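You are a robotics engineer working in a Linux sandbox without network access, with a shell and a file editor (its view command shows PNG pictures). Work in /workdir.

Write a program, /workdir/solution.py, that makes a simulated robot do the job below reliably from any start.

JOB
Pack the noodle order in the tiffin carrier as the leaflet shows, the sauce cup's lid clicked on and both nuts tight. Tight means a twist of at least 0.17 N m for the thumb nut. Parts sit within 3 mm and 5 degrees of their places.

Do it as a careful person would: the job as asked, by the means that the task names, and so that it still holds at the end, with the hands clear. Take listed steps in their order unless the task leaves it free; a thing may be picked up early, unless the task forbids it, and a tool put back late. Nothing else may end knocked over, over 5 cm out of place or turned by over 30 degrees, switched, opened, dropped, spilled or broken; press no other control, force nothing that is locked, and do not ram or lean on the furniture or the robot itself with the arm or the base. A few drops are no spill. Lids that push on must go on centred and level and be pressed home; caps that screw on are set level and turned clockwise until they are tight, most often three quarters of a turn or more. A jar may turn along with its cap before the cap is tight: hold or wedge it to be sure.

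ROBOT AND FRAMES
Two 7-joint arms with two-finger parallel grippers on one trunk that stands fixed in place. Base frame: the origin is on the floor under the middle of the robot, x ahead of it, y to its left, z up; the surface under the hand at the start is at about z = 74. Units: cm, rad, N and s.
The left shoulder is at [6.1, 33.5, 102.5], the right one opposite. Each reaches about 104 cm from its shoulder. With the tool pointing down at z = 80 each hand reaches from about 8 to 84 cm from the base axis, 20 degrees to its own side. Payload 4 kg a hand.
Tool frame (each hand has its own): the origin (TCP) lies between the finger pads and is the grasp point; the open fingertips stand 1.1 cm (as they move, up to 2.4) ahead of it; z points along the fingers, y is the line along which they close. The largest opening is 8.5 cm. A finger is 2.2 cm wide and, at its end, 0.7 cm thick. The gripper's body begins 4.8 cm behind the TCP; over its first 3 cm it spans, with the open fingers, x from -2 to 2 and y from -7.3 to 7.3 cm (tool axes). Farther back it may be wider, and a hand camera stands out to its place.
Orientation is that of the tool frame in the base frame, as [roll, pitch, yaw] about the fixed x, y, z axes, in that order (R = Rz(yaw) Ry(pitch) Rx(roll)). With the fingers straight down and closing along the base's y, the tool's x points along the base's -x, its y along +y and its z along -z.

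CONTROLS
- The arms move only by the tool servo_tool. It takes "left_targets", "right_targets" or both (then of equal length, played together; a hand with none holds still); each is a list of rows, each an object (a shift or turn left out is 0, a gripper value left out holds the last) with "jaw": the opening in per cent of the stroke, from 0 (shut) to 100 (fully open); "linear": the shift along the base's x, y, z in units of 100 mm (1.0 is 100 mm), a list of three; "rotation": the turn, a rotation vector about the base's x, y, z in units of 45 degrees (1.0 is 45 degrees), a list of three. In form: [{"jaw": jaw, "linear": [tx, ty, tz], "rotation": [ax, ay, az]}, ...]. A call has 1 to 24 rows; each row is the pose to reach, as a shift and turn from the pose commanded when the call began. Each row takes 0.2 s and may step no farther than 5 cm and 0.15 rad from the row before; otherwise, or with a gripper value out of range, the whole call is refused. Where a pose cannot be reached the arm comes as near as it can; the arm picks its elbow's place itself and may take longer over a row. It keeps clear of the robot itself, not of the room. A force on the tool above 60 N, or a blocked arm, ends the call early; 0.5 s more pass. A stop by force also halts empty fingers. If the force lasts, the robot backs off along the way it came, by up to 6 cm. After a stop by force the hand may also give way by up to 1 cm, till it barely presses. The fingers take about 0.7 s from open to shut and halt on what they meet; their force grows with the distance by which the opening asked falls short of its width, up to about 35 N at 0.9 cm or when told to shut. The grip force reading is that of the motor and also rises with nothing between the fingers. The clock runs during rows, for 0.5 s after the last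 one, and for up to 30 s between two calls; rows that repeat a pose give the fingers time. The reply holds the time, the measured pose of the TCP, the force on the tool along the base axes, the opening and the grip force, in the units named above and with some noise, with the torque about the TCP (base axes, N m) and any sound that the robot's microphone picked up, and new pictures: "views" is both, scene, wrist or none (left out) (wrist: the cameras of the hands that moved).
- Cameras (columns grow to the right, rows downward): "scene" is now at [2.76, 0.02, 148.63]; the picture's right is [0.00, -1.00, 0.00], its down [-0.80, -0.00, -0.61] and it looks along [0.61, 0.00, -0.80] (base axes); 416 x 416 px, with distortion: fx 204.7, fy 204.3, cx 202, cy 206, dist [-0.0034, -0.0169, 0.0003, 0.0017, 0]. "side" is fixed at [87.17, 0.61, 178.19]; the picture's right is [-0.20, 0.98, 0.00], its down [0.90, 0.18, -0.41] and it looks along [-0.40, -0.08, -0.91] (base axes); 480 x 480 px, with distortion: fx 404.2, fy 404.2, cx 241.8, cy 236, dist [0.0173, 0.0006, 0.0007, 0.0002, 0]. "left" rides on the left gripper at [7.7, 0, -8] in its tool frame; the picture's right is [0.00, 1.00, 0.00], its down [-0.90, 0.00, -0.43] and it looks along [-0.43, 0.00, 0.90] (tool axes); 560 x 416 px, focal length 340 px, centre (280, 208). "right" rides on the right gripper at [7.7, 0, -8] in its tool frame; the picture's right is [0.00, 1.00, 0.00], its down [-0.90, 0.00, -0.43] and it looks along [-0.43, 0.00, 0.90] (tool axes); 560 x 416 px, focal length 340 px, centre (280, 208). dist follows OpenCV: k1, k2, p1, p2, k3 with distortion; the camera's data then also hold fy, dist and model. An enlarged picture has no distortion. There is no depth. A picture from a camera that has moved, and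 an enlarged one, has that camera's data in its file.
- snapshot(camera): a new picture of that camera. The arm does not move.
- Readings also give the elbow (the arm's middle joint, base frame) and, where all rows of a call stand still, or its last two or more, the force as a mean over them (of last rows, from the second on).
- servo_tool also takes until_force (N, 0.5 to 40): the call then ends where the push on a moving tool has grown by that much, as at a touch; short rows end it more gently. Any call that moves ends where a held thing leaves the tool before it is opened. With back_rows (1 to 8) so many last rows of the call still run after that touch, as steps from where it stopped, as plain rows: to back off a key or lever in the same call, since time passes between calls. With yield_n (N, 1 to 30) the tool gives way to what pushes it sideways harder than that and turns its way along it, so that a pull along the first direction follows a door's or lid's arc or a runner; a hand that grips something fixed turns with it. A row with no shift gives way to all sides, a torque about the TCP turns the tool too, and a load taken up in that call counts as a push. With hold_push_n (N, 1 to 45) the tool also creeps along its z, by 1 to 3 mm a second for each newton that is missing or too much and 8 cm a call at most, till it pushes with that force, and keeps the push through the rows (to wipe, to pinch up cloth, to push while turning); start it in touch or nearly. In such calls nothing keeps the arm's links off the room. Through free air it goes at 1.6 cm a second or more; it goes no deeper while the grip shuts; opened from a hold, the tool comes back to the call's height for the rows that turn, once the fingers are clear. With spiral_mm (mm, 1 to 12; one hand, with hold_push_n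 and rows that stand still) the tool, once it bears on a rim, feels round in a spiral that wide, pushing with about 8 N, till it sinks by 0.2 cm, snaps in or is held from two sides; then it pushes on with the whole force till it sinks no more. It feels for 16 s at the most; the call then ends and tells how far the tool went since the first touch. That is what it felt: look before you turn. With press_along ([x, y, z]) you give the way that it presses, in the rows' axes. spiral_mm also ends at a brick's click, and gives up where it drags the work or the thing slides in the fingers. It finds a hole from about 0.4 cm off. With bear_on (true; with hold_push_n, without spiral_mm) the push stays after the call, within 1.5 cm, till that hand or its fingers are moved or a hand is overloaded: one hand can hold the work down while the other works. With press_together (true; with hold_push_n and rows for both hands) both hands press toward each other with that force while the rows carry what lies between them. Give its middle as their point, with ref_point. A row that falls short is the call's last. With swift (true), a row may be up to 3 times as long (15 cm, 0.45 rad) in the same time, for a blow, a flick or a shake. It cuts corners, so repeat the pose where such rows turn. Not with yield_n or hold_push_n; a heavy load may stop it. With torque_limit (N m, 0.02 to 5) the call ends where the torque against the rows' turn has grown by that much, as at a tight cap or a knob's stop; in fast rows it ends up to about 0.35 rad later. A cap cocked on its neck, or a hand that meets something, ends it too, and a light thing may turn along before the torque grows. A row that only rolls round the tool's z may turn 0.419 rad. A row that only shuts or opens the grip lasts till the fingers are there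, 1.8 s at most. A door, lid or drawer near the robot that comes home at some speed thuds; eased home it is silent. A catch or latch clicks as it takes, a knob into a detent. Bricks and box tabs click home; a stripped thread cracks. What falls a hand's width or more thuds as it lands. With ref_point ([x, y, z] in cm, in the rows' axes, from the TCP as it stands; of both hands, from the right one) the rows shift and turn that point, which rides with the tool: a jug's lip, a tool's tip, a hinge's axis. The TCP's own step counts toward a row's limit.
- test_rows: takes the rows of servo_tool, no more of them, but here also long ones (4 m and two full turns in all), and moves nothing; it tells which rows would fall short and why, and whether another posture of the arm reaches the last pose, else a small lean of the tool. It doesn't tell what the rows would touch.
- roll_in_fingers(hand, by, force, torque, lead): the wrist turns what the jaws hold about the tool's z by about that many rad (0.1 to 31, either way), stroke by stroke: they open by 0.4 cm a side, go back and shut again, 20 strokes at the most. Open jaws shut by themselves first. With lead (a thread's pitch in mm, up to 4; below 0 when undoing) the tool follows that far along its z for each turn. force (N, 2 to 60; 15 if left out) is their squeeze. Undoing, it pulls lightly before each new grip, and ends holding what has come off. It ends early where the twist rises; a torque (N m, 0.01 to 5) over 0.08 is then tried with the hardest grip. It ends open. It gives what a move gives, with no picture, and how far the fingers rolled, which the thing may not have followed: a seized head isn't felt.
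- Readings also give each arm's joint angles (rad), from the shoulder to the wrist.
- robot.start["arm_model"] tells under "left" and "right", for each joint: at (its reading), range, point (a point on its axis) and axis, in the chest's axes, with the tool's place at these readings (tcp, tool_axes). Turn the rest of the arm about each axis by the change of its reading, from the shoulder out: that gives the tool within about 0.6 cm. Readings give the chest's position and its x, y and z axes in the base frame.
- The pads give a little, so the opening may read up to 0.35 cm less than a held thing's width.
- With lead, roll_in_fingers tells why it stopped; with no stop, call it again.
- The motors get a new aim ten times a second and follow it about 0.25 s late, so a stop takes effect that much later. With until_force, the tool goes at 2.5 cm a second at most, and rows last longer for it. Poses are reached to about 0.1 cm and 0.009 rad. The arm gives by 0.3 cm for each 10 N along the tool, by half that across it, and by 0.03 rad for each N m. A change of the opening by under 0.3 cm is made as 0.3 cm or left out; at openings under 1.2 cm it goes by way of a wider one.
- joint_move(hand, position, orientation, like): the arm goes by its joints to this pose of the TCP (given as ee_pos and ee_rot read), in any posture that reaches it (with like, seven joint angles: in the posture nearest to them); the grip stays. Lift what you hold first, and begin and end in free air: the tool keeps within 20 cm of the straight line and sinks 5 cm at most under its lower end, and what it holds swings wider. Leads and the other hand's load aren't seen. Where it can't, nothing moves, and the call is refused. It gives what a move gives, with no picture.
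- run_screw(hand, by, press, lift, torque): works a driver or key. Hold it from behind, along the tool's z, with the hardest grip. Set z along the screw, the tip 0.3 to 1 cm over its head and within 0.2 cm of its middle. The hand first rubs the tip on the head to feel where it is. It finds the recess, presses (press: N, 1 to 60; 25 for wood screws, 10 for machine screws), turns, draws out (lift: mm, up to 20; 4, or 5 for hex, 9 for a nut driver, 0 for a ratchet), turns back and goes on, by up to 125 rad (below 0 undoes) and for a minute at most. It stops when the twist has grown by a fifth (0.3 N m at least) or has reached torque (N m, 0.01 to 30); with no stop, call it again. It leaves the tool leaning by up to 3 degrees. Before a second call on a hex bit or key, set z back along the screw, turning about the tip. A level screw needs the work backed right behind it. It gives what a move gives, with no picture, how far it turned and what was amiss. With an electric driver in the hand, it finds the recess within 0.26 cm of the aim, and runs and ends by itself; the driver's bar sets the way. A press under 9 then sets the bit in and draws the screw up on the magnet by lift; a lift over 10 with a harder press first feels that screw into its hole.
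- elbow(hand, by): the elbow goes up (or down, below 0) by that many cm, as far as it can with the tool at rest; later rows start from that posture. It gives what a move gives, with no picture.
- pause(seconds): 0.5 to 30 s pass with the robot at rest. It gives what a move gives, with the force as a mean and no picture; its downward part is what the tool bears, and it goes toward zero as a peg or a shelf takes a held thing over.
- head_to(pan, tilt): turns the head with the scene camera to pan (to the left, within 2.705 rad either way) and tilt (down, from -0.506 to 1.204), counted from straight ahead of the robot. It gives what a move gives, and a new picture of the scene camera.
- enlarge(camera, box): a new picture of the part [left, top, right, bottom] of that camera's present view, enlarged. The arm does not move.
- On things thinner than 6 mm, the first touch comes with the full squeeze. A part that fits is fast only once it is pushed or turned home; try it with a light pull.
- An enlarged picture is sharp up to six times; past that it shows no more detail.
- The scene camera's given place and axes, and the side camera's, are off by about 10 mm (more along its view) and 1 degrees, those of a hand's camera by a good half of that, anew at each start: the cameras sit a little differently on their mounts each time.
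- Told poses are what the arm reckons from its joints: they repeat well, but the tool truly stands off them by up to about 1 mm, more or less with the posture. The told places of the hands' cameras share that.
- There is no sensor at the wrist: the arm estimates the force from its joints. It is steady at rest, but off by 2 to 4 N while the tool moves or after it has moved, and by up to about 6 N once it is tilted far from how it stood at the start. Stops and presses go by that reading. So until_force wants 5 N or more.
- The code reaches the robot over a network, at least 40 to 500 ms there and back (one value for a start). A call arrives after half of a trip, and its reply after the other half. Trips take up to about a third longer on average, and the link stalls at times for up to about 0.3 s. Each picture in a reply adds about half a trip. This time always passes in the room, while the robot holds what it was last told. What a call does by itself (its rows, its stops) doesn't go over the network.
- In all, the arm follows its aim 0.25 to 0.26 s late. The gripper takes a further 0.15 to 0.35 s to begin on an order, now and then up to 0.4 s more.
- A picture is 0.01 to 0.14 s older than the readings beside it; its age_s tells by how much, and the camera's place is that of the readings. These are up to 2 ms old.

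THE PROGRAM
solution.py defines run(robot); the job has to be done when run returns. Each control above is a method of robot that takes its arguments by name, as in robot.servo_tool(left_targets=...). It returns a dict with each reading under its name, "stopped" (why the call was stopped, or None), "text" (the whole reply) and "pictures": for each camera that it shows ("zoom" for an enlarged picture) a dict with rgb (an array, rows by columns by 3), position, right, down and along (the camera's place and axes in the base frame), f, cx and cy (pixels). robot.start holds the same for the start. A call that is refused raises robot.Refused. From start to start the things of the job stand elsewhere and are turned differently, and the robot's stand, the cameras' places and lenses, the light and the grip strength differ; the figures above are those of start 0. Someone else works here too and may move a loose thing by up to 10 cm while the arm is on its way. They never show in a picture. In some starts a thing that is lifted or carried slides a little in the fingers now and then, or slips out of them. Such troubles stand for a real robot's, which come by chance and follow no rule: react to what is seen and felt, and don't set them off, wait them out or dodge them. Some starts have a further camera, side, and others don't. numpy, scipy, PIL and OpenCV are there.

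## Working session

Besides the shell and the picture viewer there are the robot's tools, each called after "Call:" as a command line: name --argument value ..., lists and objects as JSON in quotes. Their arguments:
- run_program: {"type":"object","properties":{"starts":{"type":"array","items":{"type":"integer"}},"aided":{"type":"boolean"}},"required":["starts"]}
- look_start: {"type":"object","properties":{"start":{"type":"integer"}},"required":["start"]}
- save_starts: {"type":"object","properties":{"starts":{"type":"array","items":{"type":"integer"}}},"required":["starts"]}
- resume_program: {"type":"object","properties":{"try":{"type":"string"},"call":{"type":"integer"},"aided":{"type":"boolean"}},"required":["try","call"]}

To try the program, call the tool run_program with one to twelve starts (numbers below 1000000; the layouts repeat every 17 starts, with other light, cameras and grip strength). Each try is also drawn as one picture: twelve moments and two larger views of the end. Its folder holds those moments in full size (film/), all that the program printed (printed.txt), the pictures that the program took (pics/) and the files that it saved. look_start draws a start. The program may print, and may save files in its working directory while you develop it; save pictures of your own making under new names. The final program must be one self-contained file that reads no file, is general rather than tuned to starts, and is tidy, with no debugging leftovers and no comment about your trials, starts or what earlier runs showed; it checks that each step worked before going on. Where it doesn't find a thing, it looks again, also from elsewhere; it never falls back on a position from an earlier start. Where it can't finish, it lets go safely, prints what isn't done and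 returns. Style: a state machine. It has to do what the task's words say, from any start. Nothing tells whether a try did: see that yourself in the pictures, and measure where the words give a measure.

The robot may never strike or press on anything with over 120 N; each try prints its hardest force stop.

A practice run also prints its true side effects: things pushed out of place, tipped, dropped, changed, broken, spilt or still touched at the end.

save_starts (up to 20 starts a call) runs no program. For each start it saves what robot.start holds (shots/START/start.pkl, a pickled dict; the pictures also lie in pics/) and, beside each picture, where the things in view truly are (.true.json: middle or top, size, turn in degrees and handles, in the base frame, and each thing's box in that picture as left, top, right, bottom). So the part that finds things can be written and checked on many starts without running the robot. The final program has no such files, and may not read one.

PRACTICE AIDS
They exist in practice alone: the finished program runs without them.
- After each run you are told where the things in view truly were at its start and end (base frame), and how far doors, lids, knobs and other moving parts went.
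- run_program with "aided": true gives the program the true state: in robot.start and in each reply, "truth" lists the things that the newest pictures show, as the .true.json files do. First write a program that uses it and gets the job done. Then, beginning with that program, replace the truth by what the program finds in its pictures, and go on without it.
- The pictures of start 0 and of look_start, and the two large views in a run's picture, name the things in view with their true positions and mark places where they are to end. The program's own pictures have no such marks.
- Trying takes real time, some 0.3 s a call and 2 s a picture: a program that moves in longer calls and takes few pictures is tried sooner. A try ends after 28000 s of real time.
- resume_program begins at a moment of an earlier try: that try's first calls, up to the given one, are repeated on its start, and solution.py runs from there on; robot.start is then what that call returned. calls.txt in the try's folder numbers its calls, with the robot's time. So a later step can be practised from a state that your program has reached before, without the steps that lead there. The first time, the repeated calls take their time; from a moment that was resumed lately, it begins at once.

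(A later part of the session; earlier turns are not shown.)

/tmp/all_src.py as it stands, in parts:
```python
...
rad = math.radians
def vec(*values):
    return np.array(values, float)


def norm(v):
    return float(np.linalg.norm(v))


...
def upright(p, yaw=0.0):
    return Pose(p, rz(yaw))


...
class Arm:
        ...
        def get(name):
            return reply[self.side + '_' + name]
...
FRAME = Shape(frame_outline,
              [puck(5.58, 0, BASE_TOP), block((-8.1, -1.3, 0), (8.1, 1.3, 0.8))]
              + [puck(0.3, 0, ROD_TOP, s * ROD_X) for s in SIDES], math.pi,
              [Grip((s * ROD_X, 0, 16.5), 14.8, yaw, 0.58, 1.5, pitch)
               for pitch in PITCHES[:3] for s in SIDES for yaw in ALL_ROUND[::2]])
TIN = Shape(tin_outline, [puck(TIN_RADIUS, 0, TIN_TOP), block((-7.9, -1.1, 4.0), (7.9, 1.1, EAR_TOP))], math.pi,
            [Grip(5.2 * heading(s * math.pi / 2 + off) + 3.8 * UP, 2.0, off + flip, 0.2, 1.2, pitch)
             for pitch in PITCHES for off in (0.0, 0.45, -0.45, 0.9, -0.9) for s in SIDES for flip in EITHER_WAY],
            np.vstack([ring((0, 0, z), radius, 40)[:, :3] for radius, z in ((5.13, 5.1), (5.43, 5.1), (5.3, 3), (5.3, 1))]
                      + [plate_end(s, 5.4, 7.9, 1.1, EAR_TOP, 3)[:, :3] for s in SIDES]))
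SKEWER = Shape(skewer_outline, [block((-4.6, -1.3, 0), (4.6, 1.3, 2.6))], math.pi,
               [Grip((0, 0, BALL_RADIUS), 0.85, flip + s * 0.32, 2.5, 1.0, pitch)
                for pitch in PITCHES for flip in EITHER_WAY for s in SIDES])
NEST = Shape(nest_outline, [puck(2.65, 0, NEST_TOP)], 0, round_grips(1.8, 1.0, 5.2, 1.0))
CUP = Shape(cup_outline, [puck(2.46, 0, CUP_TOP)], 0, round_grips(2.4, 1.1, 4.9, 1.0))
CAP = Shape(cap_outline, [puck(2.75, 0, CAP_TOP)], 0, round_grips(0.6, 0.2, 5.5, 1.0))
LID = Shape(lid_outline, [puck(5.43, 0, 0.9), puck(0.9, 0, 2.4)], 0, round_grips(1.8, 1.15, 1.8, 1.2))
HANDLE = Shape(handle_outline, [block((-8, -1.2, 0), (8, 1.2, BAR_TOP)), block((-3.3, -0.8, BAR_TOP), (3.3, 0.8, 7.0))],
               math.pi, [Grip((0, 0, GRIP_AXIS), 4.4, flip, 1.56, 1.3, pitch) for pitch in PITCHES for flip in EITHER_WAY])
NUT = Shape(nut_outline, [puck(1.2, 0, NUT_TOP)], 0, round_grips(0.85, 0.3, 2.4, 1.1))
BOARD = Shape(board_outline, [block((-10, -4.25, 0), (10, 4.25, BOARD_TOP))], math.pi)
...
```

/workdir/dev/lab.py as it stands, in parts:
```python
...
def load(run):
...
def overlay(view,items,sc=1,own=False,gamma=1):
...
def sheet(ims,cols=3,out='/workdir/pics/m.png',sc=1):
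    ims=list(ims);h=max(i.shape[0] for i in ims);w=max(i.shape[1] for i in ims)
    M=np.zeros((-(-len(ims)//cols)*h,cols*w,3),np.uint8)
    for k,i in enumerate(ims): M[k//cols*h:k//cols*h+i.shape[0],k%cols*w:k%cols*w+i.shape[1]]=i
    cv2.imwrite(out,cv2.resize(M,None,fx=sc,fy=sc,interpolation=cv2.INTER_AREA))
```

Call:
run_program --starts '[17,18,19,20,21,22,23,24,25]' --aided true

```text
start 17: the program ran to its end; ended at 58 s after 32 calls; force stops 0; side effects: none; picture: runs/025_start17/film.png
truly, at the start (base frame, cm): tiffin frame middle [63.9, -1.0, 83.6], turned -5.0 degrees; green tin middle [43.7, 23.7, 76.6], turned 50.0 degrees; yellow tin middle [64.1, -21.3, 76.6], turned -123.0 degrees; red tin middle [64.7, 21.4, 76.6], turned -98.0 degrees; meatball skewer middle [48.7, -4.6, 76.0], turned -5.0 degrees; noodle nest middle [41.9, -14.6, 75.9], turned 68.0 degrees; chilli sauce cup middle [48.4, -38.0, 75.4], turned -62.0 degrees; tiffin lid middle [46.7, -26.6, 75.2], turned 168.0 degrees; carrying handle middle [56.7, 38.2, 77.5], turned -167.0 degrees; cup lid middle [68.6, -40.5, 74.5], turned -67.0 degrees; thumb nut middle [40.1, -41.5, 74.7], turned 150.0 degrees; thumb nut middle [50.9, -45.3, 74.7], turned -58.0 degrees; serving board middle [44.0, -3.0, 74.4], turned -90.0 degrees
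truly, at the end (base frame, cm): tiffin frame middle [63.9, -1.0, 83.6], turned -5.0 degrees; green tin middle [43.7, 23.7, 76.6], turned 50.0 degrees; yellow tin middle [64.1, -21.3, 76.6], turned -123.0 degrees; red tin middle [64.7, 21.4, 76.6], turned -98.0 degrees; meatball skewer middle [48.7, -4.6, 76.0], turned -5.0 degrees; noodle nest middle [41.9, -14.6, 75.9], turned 68.0 degrees; chilli sauce cup middle [48.4, -38.0, 75.4], turned -62.0 degrees; tiffin lid middle [46.7, -26.6, 75.2], turned 168.0 degrees; carrying handle middle [56.7, 38.2, 77.5], turned -167.0 degrees; cup lid middle [68.6, -40.5, 74.5], turned -67.0 degrees; thumb nut middle [40.1, -41.5, 74.7], turned 150.0 degrees; thumb nut middle [50.9, -45.3, 74.7], turned -58.0 degrees; handle board middle [28.7, -69.3, 81.3], turned -90.0 degrees; table number middle [23.7, -69.3, 79.3], turned -90.0 degrees; tomato sauce bottle middle [13.0, -61.3, 81.0], turned -90.0 degrees; slotted stand middle [26.5, -69.3, 76.0], turned -90.0 degrees

start 18: the program ran to its end; ended at 47 s after 31 calls; force stops 0; side effects: none; picture: runs/025_start18/film.png
truly, at the start (base frame, cm): tiffin frame middle [61.9, -5.2, 83.6], turned -93.0 degrees; green tin middle [43.9, 29.1, 76.6], turned -113.0 degrees; yellow tin middle [60.0, -25.5, 76.6], turned -78.0 degrees; red tin middle [62.5, 15.4, 76.6], turned -64.0 degrees; meatball skewer middle [37.1, 12.1, 75.3], turned -79.0 degrees; noodle nest middle [51.1, -5.8, 75.9], turned -116.0 degrees; chilli sauce cup middle [52.0, -41.3, 75.4], turned -110.0 degrees; tiffin lid middle [44.4, -24.6, 75.2], turned 158.0 degrees; carrying handle middle [65.4, 33.6, 77.5], turned 31.0 degrees; cup lid middle [75.4, -33.5, 74.5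], turned 173.0 degrees; thumb nut middle [76.4, -41.6, 74.7], turned 109.0 degrees; thumb nut middle [67.8, -37.7, 74.7], turned -28.0 degrees; serving board middle [45.8, 0.6, 74.4], turned -94.0 degrees; handle board middle [28.7, -69.3, 81.3], turned -90.0 degrees
truly, at the end (base frame, cm): tiffin frame middle [61.9, -5.2, 83.6], turned -93.0 degrees; green tin middle [43.9, 29.1, 76.6], turned -113.0 degrees; yellow tin middle [60.0, -25.5, 76.6], turned -78.0 degrees; red tin middle [62.5, 15.4, 76.6], turned -64.0 degrees; meatball skewer middle [37.1, 12.1, 75.3], turned -79.0 degrees; noodle nest middle [51.1, -5.8, 75.9], turned -116.0 degrees; chilli sauce cup middle [52.0, -41.3, 75.4], turned -110.0 degrees; tiffin lid middle [44.4, -24.6, 75.2], turned 158.0 degrees; carrying handle middle [65.4, 33.6, 77.5], turned 31.0 degrees; cup lid middle [75.4, -33.5, 74.5], turned 173.0 degrees; thumb nut middle [76.4, -41.6, 74.7], turned 109.0 degrees; thumb nut middle [67.8, -37.7, 74.7], turned -28.0 degrees; handle board middle [28.7, -69.3, 81.3], turned -90.0 degrees; slotted stand middle [26.5, -69.3, 76.0], turned -90.0 degrees; noodle tray middle [57.0, 66.5, 74.9], turned -90.0 degrees

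start 19: the program ran to its end; ended at 45 s after 31 calls; force stops 0; side effects: none; picture: runs/025_start19/film.png
truly, at the start (base frame, cm): tiffin frame middle [73.5, -10.9, 83.6], turned -19.0 degrees; green tin middle [55.1, 16.7, 76.6], turned 7.0 degrees; yellow tin middle [73.9, -28.9, 76.6], turned -91.0 degrees; red tin middle [71.9, 7.6, 76.6], turned -81.0 degrees; meatball skewer middle [48.3, -23.2, 75.3], turned 89.0 degrees; noodle nest middle [55.1, -13.2, 76.2], turned -31.0 degrees; chilli sauce cup middle [60.1, -48.8, 75.4], turned 62.0 degrees; tiffin lid middle [58.5, -27.5, 75.2], turned -9.0 degrees; carrying handle middle [64.8, 35.7, 77.5], turned 45.0 degrees; cup lid middle [72.1, -42.4, 74.5], turned -81.0 degrees; thumb nut middle [83.0, -50.1, 74.7], turned 47.0 degrees; thumb nut middle [56.9, -37.6, 74.7], turned 84.0 degrees; serving board middle [55.0, -2.9, 74.4], turned -106.0 degrees; handle board middle [38.7, -74.3, 81.3], turned -90.0 degrees; tomato sauce bottle middle [23.0, -66.3, 81.0], turned -90.0 degrees; table number middle [33.7, -74.3, 79.3], turned -90.0 degrees
truly, at the end (base frame, cm): tiffin frame middle [73.5, -10.9, 83.6], turned -19.0 degrees; green tin middle [55.1, 16.7, 76.6], turned 7.0 degrees; yellow tin middle [73.9, -28.9, 76.6], turned -91.0 degrees; red tin middle [71.9, 7.6, 76.6], turned -81.0 degrees; meatball skewer middle [48.3, -23.2, 75.3], turned 89.0 degrees; noodle nest middle [55.1, -13.2, 76.2], turned -31.0 degrees; chilli sauce cup middle [60.1, -48.8, 75.4], turned 62.0 degrees; tiffin lid middle [58.5, -27.5, 75.2], turned -9.0 degrees; carrying handle middle [64.8, 35.7, 77.5], turned 45.0 degrees; cup lid middle [72.1, -42.4, 74.5], turned -81.0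 degrees; thumb nut middle [83.0, -50.1, 74.7], turned 47.0 degrees; thumb nut middle [56.9, -37.6, 74.7], turned 84.0 degrees; tomato sauce bottle middle [23.0, -66.3, 81.0], turned -90.0 degrees; handle board middle [38.7, -74.3, 81.3], turned -90.0 degrees; table number middle [33.7, -74.3, 79.3], turned -90.0 degrees; slotted stand middle [36.5, -74.3, 76.0], turned -90.0 degrees

start 20: the program ran to its end; ended at 51 s after 32 calls; force stops 0; side effects: none; picture: runs/025_start20/film.png
truly, at the start (base frame, cm): tiffin frame middle [63.3, -3.6, 83.6], turned -118.0 degrees; green tin middle [44.8, 26.5, 76.6], turned 5.0 degrees; yellow tin middle [66.8, -25.3, 76.6], turned -96.0 degrees; red tin middle [64.9, 16.8, 76.6], turned -106.0 degrees; meatball skewer middle [47.4, 9.2, 76.1], turned 13.0 degrees; noodle nest middle [37.5, -2.8, 75.9], turned -135.0 degrees; chilli sauce cup middle [45.5, -36.8, 75.4], turned 172.0 degrees; tiffin lid middle [51.9, -22.4, 75.2], turned -24.0 degrees; carrying handle middle [59.0, 35.9, 77.5], turned 77.0 degrees; cup lid middle [53.6, -40.6, 74.5], turned 22.0 degrees; thumb nut middle [39.5, -35.6, 74.7], turned 24.0 degrees; thumb nut middle [64.2, -41.7, 74.7], turned -133.0 degrees; serving board middle [43.5, 0.5, 74.4], turned -91.0 degrees
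truly, at the end (base frame, cm): tiffin frame middle [63.3, -3.6, 83.6], turned -118.0 degrees; green tin middle [44.8, 26.5, 76.6], turned 5.0 degrees; yellow tin middle [66.8, -25.3, 76.6], turned -96.0 degrees; red tin middle [64.9, 16.8, 76.6], turned -106.0 degrees; meatball skewer middle [47.4, 9.2, 76.1], turned 13.0 degrees; noodle nest middle [37.5, -2.8, 75.9], turned -135.0 degrees; chilli sauce cup middle [45.5, -36.8, 75.4], turned 172.0 degrees; tiffin lid middle [51.9, -22.4, 75.2], turned -24.0 degrees; carrying handle middle [59.0, 35.9, 77.5], turned 77.0 degrees; cup lid middle [53.6, -40.6, 74.5], turned 22.0 degrees; thumb nut middle [39.5, -35.6, 74.7], turned 24.0 degrees; thumb nut middle [64.2, -41.7, 74.7], turned -133.0 degrees; handle board middle [28.7, -69.3, 81.3], turned -90.0 degrees; table number middle [23.7, -69.3, 79.3], turned -90.0 degrees; tomato sauce bottle middle [13.0, -61.3, 81.0], turned -90.0 degrees; slotted stand middle [26.5, -69.3, 76.0], turned -90.0 degrees

start 21: the program ran to its end; ended at 60 s after 31 calls; force stops 0; side effects: none; picture: runs/025_start21/film.png
truly, at the start (base frame, cm): tiffin frame middle [63.4, -0.4, 83.6], turned 91.0 degrees; green tin middle [47.3, 26.3, 76.6], turned -72.0 degrees; yellow tin middle [63.4, -21.3, 76.6], turned -93.0 degrees; red tin middle [64.9, 18.9, 76.6], turned -98.0 degrees; meatball skewer middle [47.4, 6.9, 75.8], turned 28.0 degrees; noodle nest middle [45.8, -8.0, 76.2], turned -110.0 degrees; chilli sauce cup middle [42.6, -37.0, 75.4], turned -125.0 degrees; tiffin lid middle [45.0, -24.7, 75.2], turned -148.0 degrees; carrying handle middle [66.6, 36.5, 77.5], turned -4.0 degrees; cup lid middle [73.1, -41.8, 74.5], turned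 -176.0 degrees; thumb nut middle [58.3, -37.2, 74.7], turned -157.0 degrees; thumb nut middle [69.4, -35.4, 74.7], turned -136.0 degrees; serving board middle [41.9, -2.0, 74.4], turned -86.0 degrees; leaflet middle [83.0, -6.2, 87.3], turned -89.0 degrees
truly, at the end (base frame, cm): tiffin frame middle [63.4, -0.4, 83.6], turned 91.0 degrees; green tin middle [47.3, 26.3, 76.6], turned -72.0 degrees; yellow tin middle [63.4, -21.3, 76.6], turned -93.0 degrees; red tin middle [64.9, 18.9, 76.6], turned -98.0 degrees; meatball skewer middle [47.4, 6.9, 75.8], turned 28.0 degrees; noodle nest middle [45.8, -8.0, 76.2], turned -110.0 degrees; chilli sauce cup middle [42.6, -37.0, 75.4], turned -125.0 degrees; tiffin lid middle [45.0, -24.7, 75.2], turned -148.0 degrees; carrying handle middle [66.6, 36.5, 77.5], turned -4.0 degrees; cup lid middle [73.1, -41.8, 74.5], turned -176.0 degrees; thumb nut middle [58.3, -37.2, 74.7], turned -157.0 degrees; thumb nut middle [69.4, -35.4, 74.7], turned -136.0 degrees; handle board middle [28.7, -69.3, 81.3], turned -90.0 degrees; table number middle [23.7, -69.3, 79.3], turned -90.0 degrees; tomato sauce bottle middle [13.0, -61.3, 81.0], turned -90.0 degrees; slotted stand middle [26.5, -69.3, 76.0], turned -90.0 degrees

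start 22: the program ran to its end; ended at 62 s after 32 calls; force stops 0; side effects: none; picture: runs/025_start22/film.png
truly, at the start (base frame, cm): tiffin frame middle [66.2, -4.5, 83.6], turned -167.0 degrees; green tin middle [53.0, 21.5, 76.6], turned 91.0 degrees; yellow tin middle [69.6, -26.0, 76.6], turned -80.0 degrees; red tin middle [70.5, 19.0, 76.6], turned -66.0 degrees; meatball skewer middle [46.5, 3.3, 76.1], turned -171.0 degrees; noodle nest middle [50.3, -11.1, 76.2], turned -91.0 degrees; chilli sauce cup middle [49.3, -38.1, 75.4], turned 16.0 degrees; tiffin lid middle [54.2, -24.6, 75.2], turned -80.0 degrees; carrying handle middle [56.8, 39.8, 77.5], turned 135.0 degrees; cup lid middle [90.3, -31.9, 74.5], turned 71.0 degrees; thumb nut middle [56.1, -40.6, 74.7], turned 112.0 degrees; thumb nut middle [67.5, -37.9, 74.7], turned 164.0 degrees; serving board middle [49.8, -1.1, 74.4], turned -97.0 degrees
truly, at the end (base frame, cm): tiffin frame middle [66.2, -4.5, 83.6], turned -167.0 degrees; green tin middle [53.0, 21.5, 76.6], turned 91.0 degrees; yellow tin middle [69.6, -26.0, 76.6], turned -80.0 degrees; red tin middle [70.5, 19.0, 76.6], turned -66.0 degrees; meatball skewer middle [46.5, 3.3, 76.1], turned -171.0 degrees; noodle nest middle [50.3, -11.1, 76.2], turned -91.0 degrees; chilli sauce cup middle [49.3, -38.1, 75.4], turned 16.0 degrees; tiffin lid middle [54.2, -24.6, 75.2], turned -80.0 degrees; carrying handle middle [56.8, 39.8, 77.5], turned 135.0 degrees; cup lid middle [90.3, -31.9, 74.5], turned 71.0 degrees; thumb nut middle [56.1, -40.6, 74.7], turned 112.0 degrees; thumb nut middle [67.5, -37.9, 74.7], turned 164.0 degrees; handle board middle [33.7, -69.3, 81.3], turned -90.0 degrees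; tomato sauce bottle middle [18.0, -61.3, 81.0], turned -90.0 degrees; table number middle [28.7, -69.3, 79.3], turned -90.0 degrees; slotted stand middle [31.5, -69.3, 76.0], turned -90.0 degrees

start 23: the program ran to its end; ended at 65 s after 32 calls; force stops 0; side effects: none; picture: runs/025_start23/film.png
truly, at the start (base frame, cm): tiffin frame middle [59.1, -2.6, 83.6], turned -119.0 degrees; green tin middle [46.3, 25.5, 76.6], turned -96.0 degrees; yellow tin middle [63.0, -23.8, 76.6], turned -90.0 degrees; red tin middle [61.7, 17.3, 76.6], turned -88.0 degrees; meatball skewer middle [38.2, 3.1, 75.8], turned 125.0 degrees; noodle nest middle [44.0, -11.3, 76.2], turned 171.0 degrees; chilli sauce cup middle [47.0, -40.0, 75.4], turned 97.0 degrees; tiffin lid middle [47.2, -22.7, 75.2], turned 19.0 degrees; carrying handle middle [66.2, 31.0, 77.5], turned -21.0 degrees; cup lid middle [55.7, -37.0, 74.5], turned -155.0 degrees; thumb nut middle [78.8, -37.8, 74.7], turned 171.0 degrees; thumb nut middle [65.0, -37.8, 74.7], turned 68.0 degrees; serving board middle [43.7, -2.7, 74.4], turned -88.0 degrees; leaflet middle [82.7, -5.1, 87.3], turned -96.0 degrees
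truly, at the end (base frame, cm): tiffin frame middle [59.1, -2.6, 83.6], turned -119.0 degrees; green tin middle [46.3, 25.5, 76.6], turned -96.0 degrees; yellow tin middle [63.0, -23.8, 76.6], turned -90.0 degrees; red tin middle [61.7, 17.3, 76.6], turned -88.0 degrees; meatball skewer middle [38.2, 3.1, 75.8], turned 125.0 degrees; noodle nest middle [44.0, -11.3, 76.2], turned 171.0 degrees; chilli sauce cup middle [47.0, -40.0, 75.4], turned 97.0 degrees; tiffin lid middle [47.2, -22.7, 75.2], turned 19.0 degrees; carrying handle middle [66.2, 31.0, 77.5], turned -21.0 degrees; cup lid middle [55.7, -37.0, 74.5], turned -155.0 degrees; thumb nut middle [78.8, -37.8, 74.7], turned 171.0 degrees; thumb nut middle [65.0, -37.8, 74.7], turned 68.0 degrees; handle board middle [28.7, -69.3, 81.3], turned -90.0 degrees; table number middle [23.7, -69.3, 79.3], turned -90.0 degrees; tomato sauce bottle middle [13.0, -61.3, 81.0], turned -90.0 degrees; slotted stand middle [26.5, -69.3, 76.0], turned -90.0 degrees

start 24: the program ran to its end; ended at 56 s after 32 calls; force stops 0; side effects: none; picture: runs/025_start24/film.png
truly, at the start (base frame, cm): tiffin frame middle [61.1, -2.6, 83.6], turned 5.0 degrees; green tin middle [43.9, 24.1, 76.6], turned 66.0 degrees; yellow tin middle [62.8, -23.9, 76.6], turned -121.0 degrees; red tin middle [62.9, 16.3, 76.6], turned -71.0 degrees; meatball skewer middle [40.3, -0.2, 76.1], turned 24.0 degrees; noodle nest middle [42.0, -9.9, 76.2], turned -99.0 degrees; chilli sauce cup middle [48.6, -35.0, 75.4], turned 95.0 degrees; tiffin lid middle [46.0, -21.7, 75.2], turned -90.0 degrees; carrying handle middle [68.3, 32.9, 77.5], turned 147.0 degrees; cup lid middle [60.2, -40.9, 74.5], turned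 169.0 degrees; thumb nut middle [69.9, -40.2, 74.7], turned 10.0 degrees; thumb nut middle [78.7, -41.1, 74.7], turned 92.0 degrees; serving board middle [42.9, -3.8, 74.4], turned -99.0 degrees; leaflet middle [85.2, -8.9, 87.3], turned -88.0 degrees
truly, at the end (base frame, cm): tiffin frame middle [61.1, -2.6, 83.6], turned 5.0 degrees; green tin middle [43.9, 24.1, 76.6], turned 66.0 degrees; yellow tin middle [62.8, -23.9, 76.6], turned -121.0 degrees; red tin middle [62.9, 16.3, 76.6], turned -71.0 degrees; meatball skewer middle [40.3, -0.2, 76.1], turned 24.0 degrees; noodle nest middle [42.0, -9.9, 76.2], turned -99.0 degrees; chilli sauce cup middle [48.6, -35.0, 75.4], turned 95.0 degrees; tiffin lid middle [46.0, -21.7, 75.2], turned -90.0 degrees; carrying handle middle [68.3, 32.9, 77.5], turned 147.0 degrees; cup lid middle [60.2, -40.9, 74.5], turned 169.0 degrees; thumb nut middle [69.9, -40.2, 74.7], turned 10.0 degrees; thumb nut middle [78.7, -41.1, 74.7], turned 92.0 degrees; handle board middle [28.7, -69.3, 81.3], turned -90.0 degrees; table number middle [23.7, -69.3, 79.3], turned -90.0 degrees; tomato sauce bottle middle [13.0, -61.3, 81.0], turned -90.0 degrees; slotted stand middle [26.5, -69.3, 76.0], turned -90.0 degrees

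start 25: the program ran to its end; ended at 60 s after 32 calls; force stops 0; side effects: none; picture: runs/025_start25/film.png
truly, at the start (base frame, cm): tiffin frame middle [63.2, 4.1, 83.6], turned 177.0 degrees; green tin middle [46.0, 16.9, 76.6], turned -91.0 degrees; yellow tin middle [65.4, -24.5, 76.6], turned 94.0 degrees; red tin middle [68.4, 27.0, 76.6], turned -55.0 degrees; meatball skewer middle [37.3, -4.8, 75.3], turned 79.0 degrees; noodle nest middle [55.9, -8.7, 75.4], turned 173.0 degrees; chilli sauce cup middle [39.7, -41.5, 75.4], turned -47.0 degrees; tiffin lid middle [44.4, -22.5, 75.2], turned -146.0 degrees; carrying handle middle [49.4, 35.4, 77.5], turned 100.0 degrees; cup lid middle [64.4, -40.4, 74.5], turned -125.0 degrees; thumb nut middle [54.9, -19.4, 74.7], turned 171.0 degrees; thumb nut middle [50.0, -34.2, 74.7], turned -144.0 degrees; serving board middle [44.0, -3.0, 74.4], turned -90.0 degrees
truly, at the end (base frame, cm): tiffin frame middle [63.2, 4.1, 83.6], turned 177.0 degrees; green tin middle [46.0, 16.9, 76.6], turned -91.0 degrees; yellow tin middle [65.4, -24.5, 76.6], turned 94.0 degrees; red tin middle [68.4, 27.0, 76.6], turned -55.0 degrees; meatball skewer middle [37.3, -4.8, 75.3], turned 79.0 degrees; noodle nest middle [55.9, -8.7, 75.4], turned 173.0 degrees; chilli sauce cup middle [39.7, -41.5, 75.4], turned -47.0 degrees; tiffin lid middle [44.4, -22.5, 75.2], turned -146.0 degrees; carrying handle middle [49.4, 35.4, 77.5], turned 100.0 degrees; cup lid middle [64.4, -40.4, 74.5], turned -125.0 degrees; thumb nut middle [54.9, -19.4, 74.7], turned 171.0 degrees; thumb nut middle [50.0, -34.2, 74.7], turned -144.0 degrees; handle board middle [28.7, -69.3, 81.3], turned -90.0 degrees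; table number middle [23.7, -69.3, 79.3], turned -90.0 degrees; tomato sauce bottle middle [13.0, -61.3, 81.0], turned -90.0 degrees; slotted stand middle [26.5, -69.3, 76.0], turned -90.0 degrees
```

```bash
cd /workdir; ls runs | tail -9
```

```text
025_start17
025_start18
025_start19
025_start20
025_start21
025_start22
025_start23
025_start24
025_start25
```

Call:
run_program --starts '[26,27,28,29,30,31,32,33]' --aided true

```text
start 26: the program ran to its end; ended at 52 s after 32 calls; force stops 0; side effects: none; picture: runs/026_start26/film.png
truly, at the start (base frame, cm): tiffin frame middle [60.0, 1.7, 83.6], turned 108.0 degrees; green tin middle [46.9, 20.9, 76.6], turned -157.0 degrees; yellow tin middle [64.7, -25.6, 76.6], turned -79.0 degrees; red tin middle [66.3, 25.6, 76.6], turned 77.0 degrees; meatball skewer middle [40.9, 3.3, 76.0], turned 156.0 degrees; noodle nest middle [41.3, -31.7, 75.4], turned -179.0 degrees; chilli sauce cup middle [52.4, -35.1, 75.4], turned -115.0 degrees; tiffin lid middle [45.1, -19.2, 75.2], turned 0.0 degrees; carrying handle middle [50.1, 38.5, 77.5], turned 136.0 degrees; cup lid middle [81.4, -30.0, 74.5], turned -179.0 degrees; thumb nut middle [74.8, -40.3, 74.7], turned -174.0 degrees; thumb nut middle [57.9, -13.5, 74.7], turned -72.0 degrees; serving board middle [45.1, -1.4, 74.4], turned -95.0 degrees
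truly, at the end (base frame, cm): tiffin frame middle [60.0, 1.7, 83.6], turned 108.0 degrees; green tin middle [46.9, 20.9, 76.6], turned -157.0 degrees; yellow tin middle [64.7, -25.6, 76.6], turned -79.0 degrees; red tin middle [66.3, 25.6, 76.6], turned 77.0 degrees; meatball skewer middle [40.9, 3.3, 76.0], turned 156.0 degrees; noodle nest middle [41.3, -31.7, 75.4], turned -179.0 degrees; chilli sauce cup middle [52.4, -35.1, 75.4], turned -115.0 degrees; tiffin lid middle [45.1, -19.2, 75.2], turned 0.0 degrees; carrying handle middle [50.1, 38.5, 77.5], turned 136.0 degrees; cup lid middle [81.4, -30.0, 74.5], turned -179.0 degrees; thumb nut middle [74.8, -40.3, 74.7], turned -174.0 degrees; thumb nut middle [57.9, -13.5, 74.7], turned -72.0 degrees; handle board middle [28.7, -69.3, 81.3], turned -90.0 degrees; table number middle [23.7, -69.3, 79.3], turned -90.0 degrees; tomato sauce bottle middle [13.0, -61.3, 81.0], turned -90.0 degrees; slotted stand middle [26.5, -69.3, 76.0], turned -90.0 degrees

start 27: the program ran to its end; ended at 47 s after 31 calls; force stops 0; side effects: none; picture: runs/026_start27/film.png
truly, at the start (base frame, cm): tiffin frame middle [68.0, -3.7, 83.6], turned -106.0 degrees; green tin middle [49.9, 19.3, 76.6], turned -89.0 degrees; yellow tin middle [67.3, -24.4, 76.6], turned -87.0 degrees; red tin middle [68.7, 17.4, 76.6], turned -103.0 degrees; meatball skewer middle [44.4, 4.3, 76.1], turned 41.0 degrees; noodle nest middle [48.4, -10.4, 76.2], turned 81.0 degrees; chilli sauce cup middle [45.3, -42.8, 75.4], turned -47.0 degrees; tiffin lid middle [52.4, -22.1, 75.2], turned -79.0 degrees; carrying handle middle [53.6, 32.7, 77.5], turned 18.0 degrees; cup lid middle [63.6, -41.5, 74.5],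 turned 50.0 degrees; thumb nut middle [83.1, -39.4, 74.7], turned -165.0 degrees; thumb nut middle [56.6, -31.7, 74.7], turned 168.0 degrees; serving board middle [47.9, -1.5, 74.4], turned -90.0 degrees; handle board middle [33.7, -69.3, 81.3], turned -90.0 degrees; slotted stand middle [31.5, -69.3, 76.0], turned -90.0 degrees
truly, at the end (base frame, cm): tiffin frame middle [68.0, -3.7, 83.6], turned -106.0 degrees; green tin middle [49.9, 19.3, 76.6], turned -89.0 degrees; yellow tin middle [67.3, -24.4, 76.6], turned -87.0 degrees; red tin middle [68.7, 17.4, 76.6], turned -103.0 degrees; meatball skewer middle [44.4, 4.3, 76.1], turned 41.0 degrees; noodle nest middle [48.4, -10.4, 76.2], turned 81.0 degrees; chilli sauce cup middle [45.3, -42.8, 75.4], turned -47.0 degrees; tiffin lid middle [52.4, -22.1, 75.2], turned -79.0 degrees; carrying handle middle [53.6, 32.7, 77.5], turned 18.0 degrees; cup lid middle [63.6, -41.5, 74.5], turned 50.0 degrees; thumb nut middle [83.1, -39.4, 74.7], turned -165.0 degrees; thumb nut middle [56.6, -31.7, 74.7], turned 168.0 degrees; handle board middle [33.7, -69.3, 81.3], turned -90.0 degrees; table number middle [28.7, -69.3, 79.3], turned -90.0 degrees; slotted stand middle [31.5, -69.3, 76.0], turned -90.0 degrees

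start 28: the program ran to its end; ended at 50 s after 32 calls; force stops 0; side effects: none; picture: runs/026_start28/film.png
truly, at the start (base frame, cm): tiffin frame middle [59.6, -2.5, 83.6], turned 25.0 degrees; green tin middle [48.6, 21.4, 76.6], turned 149.0 degrees; yellow tin middle [60.4, -24.4, 76.6], turned -102.0 degrees; red tin middle [74.2, 28.1, 76.6], turned 17.0 degrees; meatball skewer middle [44.7, -10.1, 76.1], turned 97.0 degrees; noodle nest middle [36.9, -12.3, 76.0], turned -16.0 degrees; chilli sauce cup middle [43.0, -40.7, 75.4], turned 111.0 degrees; tiffin lid middle [44.5, -26.1, 75.2], turned 9.0 degrees; carrying handle middle [53.9, 41.9, 77.5], turned 141.0 degrees; cup lid middle [57.2, -39.3, 74.5], turned -146.0 degrees; thumb nut middle [50.1, -40.5, 74.7], turned 64.0 degrees; thumb nut middle [77.0, -28.2, 74.7], turned 173.0 degrees; serving board middle [42.3, -3.1, 74.4], turned -90.0 degrees
truly, at the end (base frame, cm): tiffin frame middle [59.6, -2.5, 83.6], turned 25.0 degrees; green tin middle [48.6, 21.4, 76.6], turned 149.0 degrees; yellow tin middle [60.4, -24.4, 76.6], turned -102.0 degrees; red tin middle [74.2, 28.1, 76.6], turned 17.0 degrees; meatball skewer middle [44.7, -10.1, 76.1], turned 97.0 degrees; noodle nest middle [36.9, -12.3, 76.0], turned -16.0 degrees; chilli sauce cup middle [43.0, -40.7, 75.4], turned 111.0 degrees; tiffin lid middle [44.5, -26.1, 75.2], turned 9.0 degrees; carrying handle middle [53.9, 41.9, 77.5], turned 141.0 degrees; cup lid middle [57.2, -39.3, 74.5], turned -146.0 degrees; thumb nut middle [50.1, -40.5, 74.7], turned 64.0 degrees; thumb nut middle [77.0, -28.2, 74.7], turned 173.0 degrees; handle board middle [28.7, -69.3, 81.3], turned -90.0 degrees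; table number middle [23.7, -69.3, 79.3], turned -90.0 degrees; tomato sauce bottle middle [13.0, -61.3, 81.0], turned -90.0 degrees; slotted stand middle [26.5, -69.3, 76.0], turned -90.0 degrees

start 29: the program ran to its end; ended at 51 s after 31 calls; force stops 0; side effects: none; picture: runs/026_start29/film.png
truly, at the start (base frame, cm): tiffin frame middle [65.3, -11.1, 83.6], turned 20.0 degrees; green tin middle [50.8, 12.5, 76.6], turned -149.0 degrees; yellow tin middle [67.2, -29.4, 76.6], turned -93.0 degrees; red tin middle [68.8, 12.3, 76.6], turned 84.0 degrees; meatball skewer middle [48.5, -10.7, 76.1], turned -7.0 degrees; noodle nest middle [58.0, -42.0, 75.4], turned 85.0 degrees; chilli sauce cup middle [68.8, -45.5, 75.4], turned -99.0 degrees; tiffin lid middle [49.5, -30.7, 75.2], turned -104.0 degrees; carrying handle middle [83.0, 26.2, 77.5], turned -173.0 degrees; cup lid middle [48.5, -45.0, 74.5], turned 14.0 degrees; thumb nut middle [83.2, -48.3, 74.7], turned 48.0 degrees; thumb nut middle [85.5, -39.0, 74.7], turned -27.0 degrees; serving board middle [48.6, -8.2, 74.4], turned -94.0 degrees; handle board middle [33.7, -74.3, 81.3], turned -90.0 degrees; tomato sauce bottle middle [18.0, -66.3, 81.0], turned -90.0 degrees
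truly, at the end (base frame, cm): tiffin frame middle [65.3, -11.1, 83.6], turned 20.0 degrees; green tin middle [50.8, 12.5, 76.6], turned -149.0 degrees; yellow tin middle [67.2, -29.4, 76.6], turned -93.0 degrees; red tin middle [68.8, 12.3, 76.6], turned 84.0 degrees; meatball skewer middle [48.5, -10.7, 76.1], turned -7.0 degrees; noodle nest middle [58.0, -42.0, 75.4], turned 85.0 degrees; chilli sauce cup middle [68.8, -45.5, 75.4], turned -99.0 degrees; tiffin lid middle [49.5, -30.7, 75.2], turned -104.0 degrees; carrying handle middle [83.0, 26.2, 77.5], turned -173.0 degrees; cup lid middle [48.5, -45.0, 74.5], turned 14.0 degrees; thumb nut middle [83.2, -48.3, 74.7], turned 48.0 degrees; thumb nut middle [85.5, -39.0, 74.7], turned -27.0 degrees; tomato sauce bottle middle [18.0, -66.3, 81.0], turned -90.0 degrees; handle board middle [33.7, -74.3, 81.3], turned -90.0 degrees; noodle tray middle [62.0, 61.5, 74.9], turned -90.0 degrees

start 30: the program ran to its end; ended at 56 s after 32 calls; force stops 0; side effects: none; picture: runs/026_start30/film.png
truly, at the start (base frame, cm): tiffin frame middle [58.0, -5.7, 83.6], turned 87.0 degrees; green tin middle [43.8, 22.0, 76.6], turned 100.0 degrees; yellow tin middle [77.0, -36.4, 76.6], turned -136.0 degrees; red tin middle [60.7, 17.0, 76.6], turned 7.0 degrees; meatball skewer middle [42.8, -3.8, 76.1], turned -44.0 degrees; noodle nest middle [41.1, -13.0, 76.0], turned 171.0 degrees; chilli sauce cup middle [70.9, -16.1, 75.4], turned -95.0 degrees; tiffin lid middle [45.9, -31.2, 75.2], turned -49.0 degrees; carrying handle middle [62.5, 33.8, 77.5], turned 94.0 degrees; cup lid middle [61.1, -21.1, 74.5], turned -3.0 degrees; thumb nut middle [48.4, -42.0, 74.7], turned 81.0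 degrees; thumb nut middle [71.9, -2.6, 74.7], turned 26.0 degrees; serving board middle [42.3, -2.1, 74.4], turned -96.0 degrees
truly, at the end (base frame, cm): tiffin frame middle [58.0, -5.7, 83.6], turned 87.0 degrees; green tin middle [43.8, 22.0, 76.6], turned 100.0 degrees; yellow tin middle [77.0, -36.4, 76.6], turned -136.0 degrees; red tin middle [60.7, 17.0, 76.6], turned 7.0 degrees; meatball skewer middle [42.8, -3.8, 76.1], turned -44.0 degrees; noodle nest middle [41.1, -13.0, 76.0], turned 171.0 degrees; chilli sauce cup middle [70.9, -16.1, 75.4], turned -95.0 degrees; tiffin lid middle [45.9, -31.2, 75.2], turned -49.0 degrees; carrying handle middle [62.5, 33.8, 77.5], turned 94.0 degrees; cup lid middle [61.1, -21.1, 74.5], turned -3.0 degrees; thumb nut middle [48.4, -42.0, 74.7], turned 81.0 degrees; thumb nut middle [71.9, -2.6, 74.7], turned 26.0 degrees; handle board middle [28.7, -69.3, 81.3], turned -90.0 degrees; tomato sauce bottle middle [13.0, -61.3, 81.0], turned -90.0 degrees; slotted stand middle [26.5, -69.3, 76.0], turned -90.0 degrees; noodle tray middle [57.0, 66.5, 74.9], turned -90.0 degrees

start 31: the program ran to its end; ended at 54 s after 32 calls; force stops 0; side effects: none; picture: runs/026_start31/film.png
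truly, at the start (base frame, cm): tiffin frame middle [61.4, -7.5, 83.6], turned -100.0 degrees; green tin middle [47.6, 18.9, 76.6], turned 82.0 degrees; yellow tin middle [62.0, -27.5, 76.6], turned 167.0 degrees; red tin middle [67.6, 30.2, 76.6], turned 179.0 degrees; meatball skewer middle [47.4, -1.2, 76.1], turned 171.0 degrees; noodle nest middle [65.2, 7.5, 75.4], turned 146.0 degrees; chilli sauce cup middle [41.0, -40.8, 75.4], turned -38.0 degrees; tiffin lid middle [44.2, -25.9, 75.2], turned -21.0 degrees; carrying handle middle [36.4, -1.0, 77.5], turned -90.0 degrees; cup lid middle [49.5, -39.8, 74.5], turned -71.0 degrees; thumb nut middle [64.9, -37.6, 74.7], turned 175.0 degrees; thumb nut middle [77.7, -41.8, 74.7], turned 32.0 degrees; serving board middle [44.0, -3.0, 74.4], turned -90.0 degrees; leaflet middle [84.5, 0.4, 87.3], turned -94.0 degrees
truly, at the end (base frame, cm): tiffin frame middle [61.4, -7.5, 83.6], turned -100.0 degrees; green tin middle [47.6, 18.9, 76.6], turned 82.0 degrees; yellow tin middle [62.0, -27.5, 76.6], turned 167.0 degrees; red tin middle [67.6, 30.2, 76.6], turned 179.0 degrees; meatball skewer middle [47.4, -1.2, 76.1], turned 171.0 degrees; noodle nest middle [65.2, 7.5, 75.4], turned 146.0 degrees; chilli sauce cup middle [41.0, -40.8, 75.4], turned -38.0 degrees; tiffin lid middle [44.2, -25.9, 75.2], turned -21.0 degrees; carrying handle middle [36.4, -1.0, 77.5], turned -90.0 degrees; cup lid middle [49.5, -39.8, 74.5], turned -71.0 degrees; thumb nut middle [64.9, -37.6, 74.7], turned 175.0 degrees; thumb nut middle [77.7, -41.8, 74.7], turned 32.0 degrees; handle board middle [28.7, -69.3, 81.3], turned -90.0 degrees; table number middle [23.7, -69.3, 79.3], turned -90.0 degrees; tomato sauce bottle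 middle [13.0, -61.3, 81.0], turned -90.0 degrees; slotted stand middle [26.5, -69.3, 76.0], turned -90.0 degrees

start 32: the program ran to its end; ended at 51 s after 31 calls; force stops 0; side effects: none; picture: runs/026_start32/film.png
truly, at the start (base frame, cm): tiffin frame middle [62.0, -7.2, 83.6], turned 11.0 degrees; green tin middle [46.8, 17.8, 76.6], turned -24.0 degrees; yellow tin middle [61.7, -24.3, 76.6], turned -85.0 degrees; red tin middle [65.9, 11.0, 76.6], turned -87.0 degrees; meatball skewer middle [40.9, 1.6, 76.1], turned 159.0 degrees; noodle nest middle [42.1, -10.7, 76.2], turned -14.0 degrees; chilli sauce cup middle [61.2, -39.5, 75.4], turned -116.0 degrees; tiffin lid middle [46.9, -24.0, 75.2], turned -79.0 degrees; carrying handle middle [51.5, 32.6, 77.5], turned -165.0 degrees; cup lid middle [73.4, -40.5, 74.5], turned 115.0 degrees; thumb nut middle [72.9, -22.0, 74.7], turned -167.0 degrees; thumb nut middle [79.0, -27.1, 74.7], turned 166.0 degrees; serving board middle [44.9, -3.8, 74.4], turned -83.0 degrees
truly, at the end (base frame, cm): tiffin frame middle [62.0, -7.2, 83.6], turned 11.0 degrees; green tin middle [46.8, 17.8, 76.6], turned -24.0 degrees; yellow tin middle [61.7, -24.3, 76.6], turned -85.0 degrees; red tin middle [65.9, 11.0, 76.6], turned -87.0 degrees; meatball skewer middle [40.9, 1.6, 76.1], turned 159.0 degrees; noodle nest middle [42.1, -10.7, 76.2], turned -14.0 degrees; chilli sauce cup middle [61.2, -39.5, 75.4], turned -116.0 degrees; tiffin lid middle [46.9, -24.0, 75.2], turned -79.0 degrees; carrying handle middle [51.5, 32.6, 77.5], turned -165.0 degrees; cup lid middle [73.4, -40.5, 74.5], turned 115.0 degrees; thumb nut middle [72.9, -22.0, 74.7], turned -167.0 degrees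; thumb nut middle [79.0, -27.1, 74.7], turned 166.0 degrees; handle board middle [28.7, -69.3, 81.3], turned -90.0 degrees; tomato sauce bottle middle [13.0, -61.3, 81.0], turned -90.0 degrees; slotted stand middle [26.5, -69.3, 76.0], turned -90.0 degrees; noodle tray middle [57.0, 66.5, 74.9], turned -90.0 degrees

start 33: the program ran to its end; ended at 45 s after 31 calls; force stops 0; side effects: none; picture: runs/026_start33/film.png
truly, at the start (base frame, cm): tiffin frame middle [68.0, -0.9, 83.6], turned -77.0 degrees; green tin middle [48.7, 20.5, 76.6], turned -101.0 degrees; yellow tin middle [69.1, -19.4, 76.6], turned 13.0 degrees; red tin middle [66.5, 20.6, 76.6], turned -70.0 degrees; meatball skewer middle [43.6, -1.6, 75.2], turned -80.0 degrees; noodle nest middle [53.9, -5.1, 76.2], turned -171.0 degrees; chilli sauce cup middle [48.2, -41.1, 75.4], turned 71.0 degrees; tiffin lid middle [52.5, -22.5, 75.2], turned -85.0 degrees; carrying handle middle [57.5, 34.7, 77.5], turned 16.0 degrees; cup lid middle [60.1, -34.7, 74.5], turned -70.0 degrees; thumb nut middle [61.9, -42.8, 74.7], turned -166.0 degrees; thumb nut middle [70.5, -34.7, 74.7], turned 45.0 degrees; serving board middle [51.6, -3.6, 74.4], turned -91.0 degrees; handle board middle [33.7, -69.3, 81.3], turned -90.0 degrees
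truly, at the end (base frame, cm): tiffin frame middle [68.0, -0.9, 83.6], turned -77.0 degrees; green tin middle [48.7, 20.5, 76.6], turned -101.0 degrees; yellow tin middle [69.1, -19.4, 76.6], turned 13.0 degrees; red tin middle [66.5, 20.6, 76.6], turned -70.0 degrees; meatball skewer middle [43.6, -1.6, 75.2], turned -80.0 degrees; noodle nest middle [53.9, -5.1, 76.2], turned -171.0 degrees; chilli sauce cup middle [48.2, -41.1, 75.4], turned 71.0 degrees; tiffin lid middle [52.5, -22.5, 75.2], turned -85.0 degrees; carrying handle middle [57.5, 34.7, 77.5], turned 16.0 degrees; cup lid middle [60.1, -34.7, 74.5], turned -70.0 degrees; thumb nut middle [61.9, -42.8, 74.7], turned -166.0 degrees; thumb nut middle [70.5, -34.7, 74.7], turned 45.0 degrees; handle board middle [33.7, -69.3, 81.3], turned -90.0 degrees; table number middle [28.7, -69.3, 79.3], turned -90.0 degrees; slotted stand middle [31.5, -69.3, 76.0], turned -90.0 degrees
```

```bash
cd /workdir/dev
cat > data.py <<'E'
from lab import *
NAMES={'tiffin frame':FRAME,'green tin':TIN,'yellow tin':TIN,'red tin':TIN,'meatball skewer':SKEWER,'noodle nest':NEST,'chilli sauce cup':CUP,'tiffin lid':LID,'carrying handle':HANDLE,'cup lid':CAP,'thumb nut':NUT,'serving board':BOARD}
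def truth_of(views):
    T={}
    for v in views:
        for t in v.truth or []:
            n=t['name']
            if n=='thumb nut':
                n='thumb nut' if 'thumb nut' not in T or norm(vec(*T['thumb nut']['centre'])-t['centre'])<1 else 'thumb nut 2'
            T.setdefault(n,t)
    return T
def survey(s):
    V=[v for v in load(glob.glob('/workdir/runs/02[56]_start%d/views.pkl'%s)[0])]
    return [v for v in V if v.tag=='survey'],truth_of(V)
def tpose(t): return upright([*t['centre'][:2],t['foot_top_z'][0]],rad(t['yaw']))
E
python3 - <<'E'
from data import *
ims=[]
for s in range(17,34):
    V,T=survey(s);l=T['leaflet'];print(s,l['centre'],l['size'],l['yaw'],[(T[n]['tilt'],T[n]['foot_top_z']) for n in('meatball skewer','noodle nest')],T['noodle nest']['size'],T['meatball skewer']['size'],[n for n in T if n in NAMES and T[n]['tilt']>0])
    ims.append(overlay(V[6 if s%2 else 2],[]))
sheet(ims[:16],4,sc=.68)
E
```

```text
17 [86.2, -12.7, 87.3] [42.0, 19.3, 26.5] -87.0 [(14, [73.6, 78.4]), (14, [73.7, 78.1])] [5.3, 5.2, 2.9] [9.2, 2.6, 2.6] ['meatball skewer', 'noodle nest']
18 [88.3, -2.5, 87.3] [42.0, 19.3, 26.5] -88.0 [(0, [74.0, 76.6]), (15, [73.6, 78.2])] [5.3, 5.2, 2.9] [9.2, 2.6, 2.6] ['noodle nest']Traceback (most recent call last):
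  File "<stdin>", line 4, in <module>
KeyError: 'leaflet'
```

View /workdir/pics/m.png

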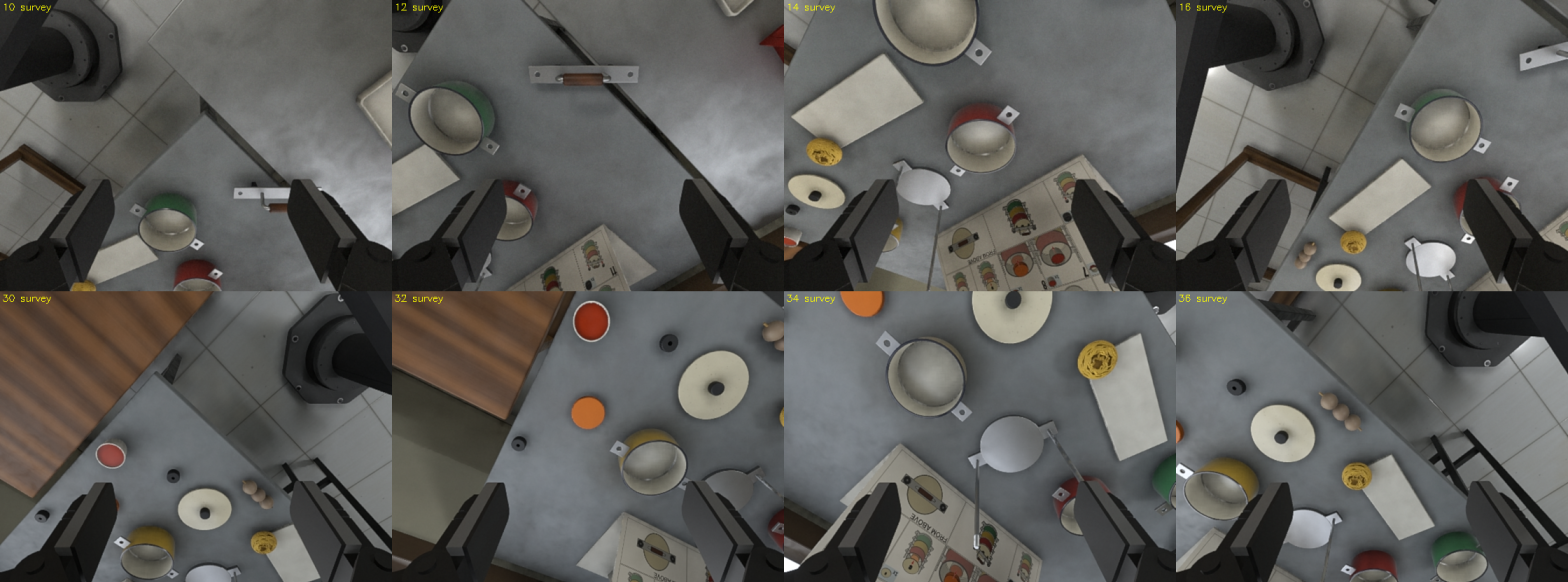

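```bash
cd /workdir/dev; python3 - <<'E'
from data import *
ims=[]
for s in range(17,34):
    V,T=survey(s);l=T.get('leaflet');print(s,l and (l['centre'][:2],l['yaw']),[(T[n]['tilt'],T[n]['centre'][2]) for n in('meatball skewer','noodle nest')],[n for n in T if n in NAMES and T[n]['tilt']>0 and n not in('meatball skewer','noodle nest')],[n for n in NAMES if n not in T])
    ims.append(overlay(V[6 if s%2 else 2],[]))
sheet(ims[:16],4,sc=.68)
E
```

```text
17 ([86.2, -12.7], -87.0) [(14, 76.0), (14, 75.9)] [] []
18 ([88.3, -2.5], -88.0) [(0, 75.3), (15, 75.9)] [] []
19 None [(0, 75.3), (0, 76.2)] [] []
20 ([85.4, 6.8], -88.0) [(0, 76.1), (14, 75.9)] [] []
21 ([83.0, -6.2], -89.0) [(9, 75.8), (0, 76.2)] [] []
22 ([92.3, -1.8], -86.0) [(0, 76.1), (0, 76.2)] [] []
23 ([82.7, -5.1], -96.0) [(9, 75.8), (0, 76.2)] [] []
24 ([85.2, -8.9], -88.0) [(0, 76.1), (0, 76.2)] [] []
25 ([87.1, -8.4], -97.0) [(78, 75.3), (0, 75.4)] [] []
26 ([86.4, -0.8], -95.0) [(15, 76.0), (0, 75.4)] [] []
27 ([91.4, -10.6], -80.0) [(0, 76.1), (0, 76.2)] [] []
28 ([85.9, -3.5], -87.0) [(0, 76.1), (17, 76.0)] [] []
29 ([89.5, -7.6], -86.0) [(0, 76.1), (0, 75.4)] [] []
30 ([87.2, -2.4], -83.0) [(0, 76.1), (18, 76.0)] [] []
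31 ([84.5, 0.4], -94.0) [(0, 76.1), (0, 75.4)] [] []
32 ([87.7, -2.5], -90.0) [(0, 76.1), (0, 76.2)] [] []
33 ([93.1, -0.8], -78.0) [(140, 75.2), (0, 76.2)] [] []
```

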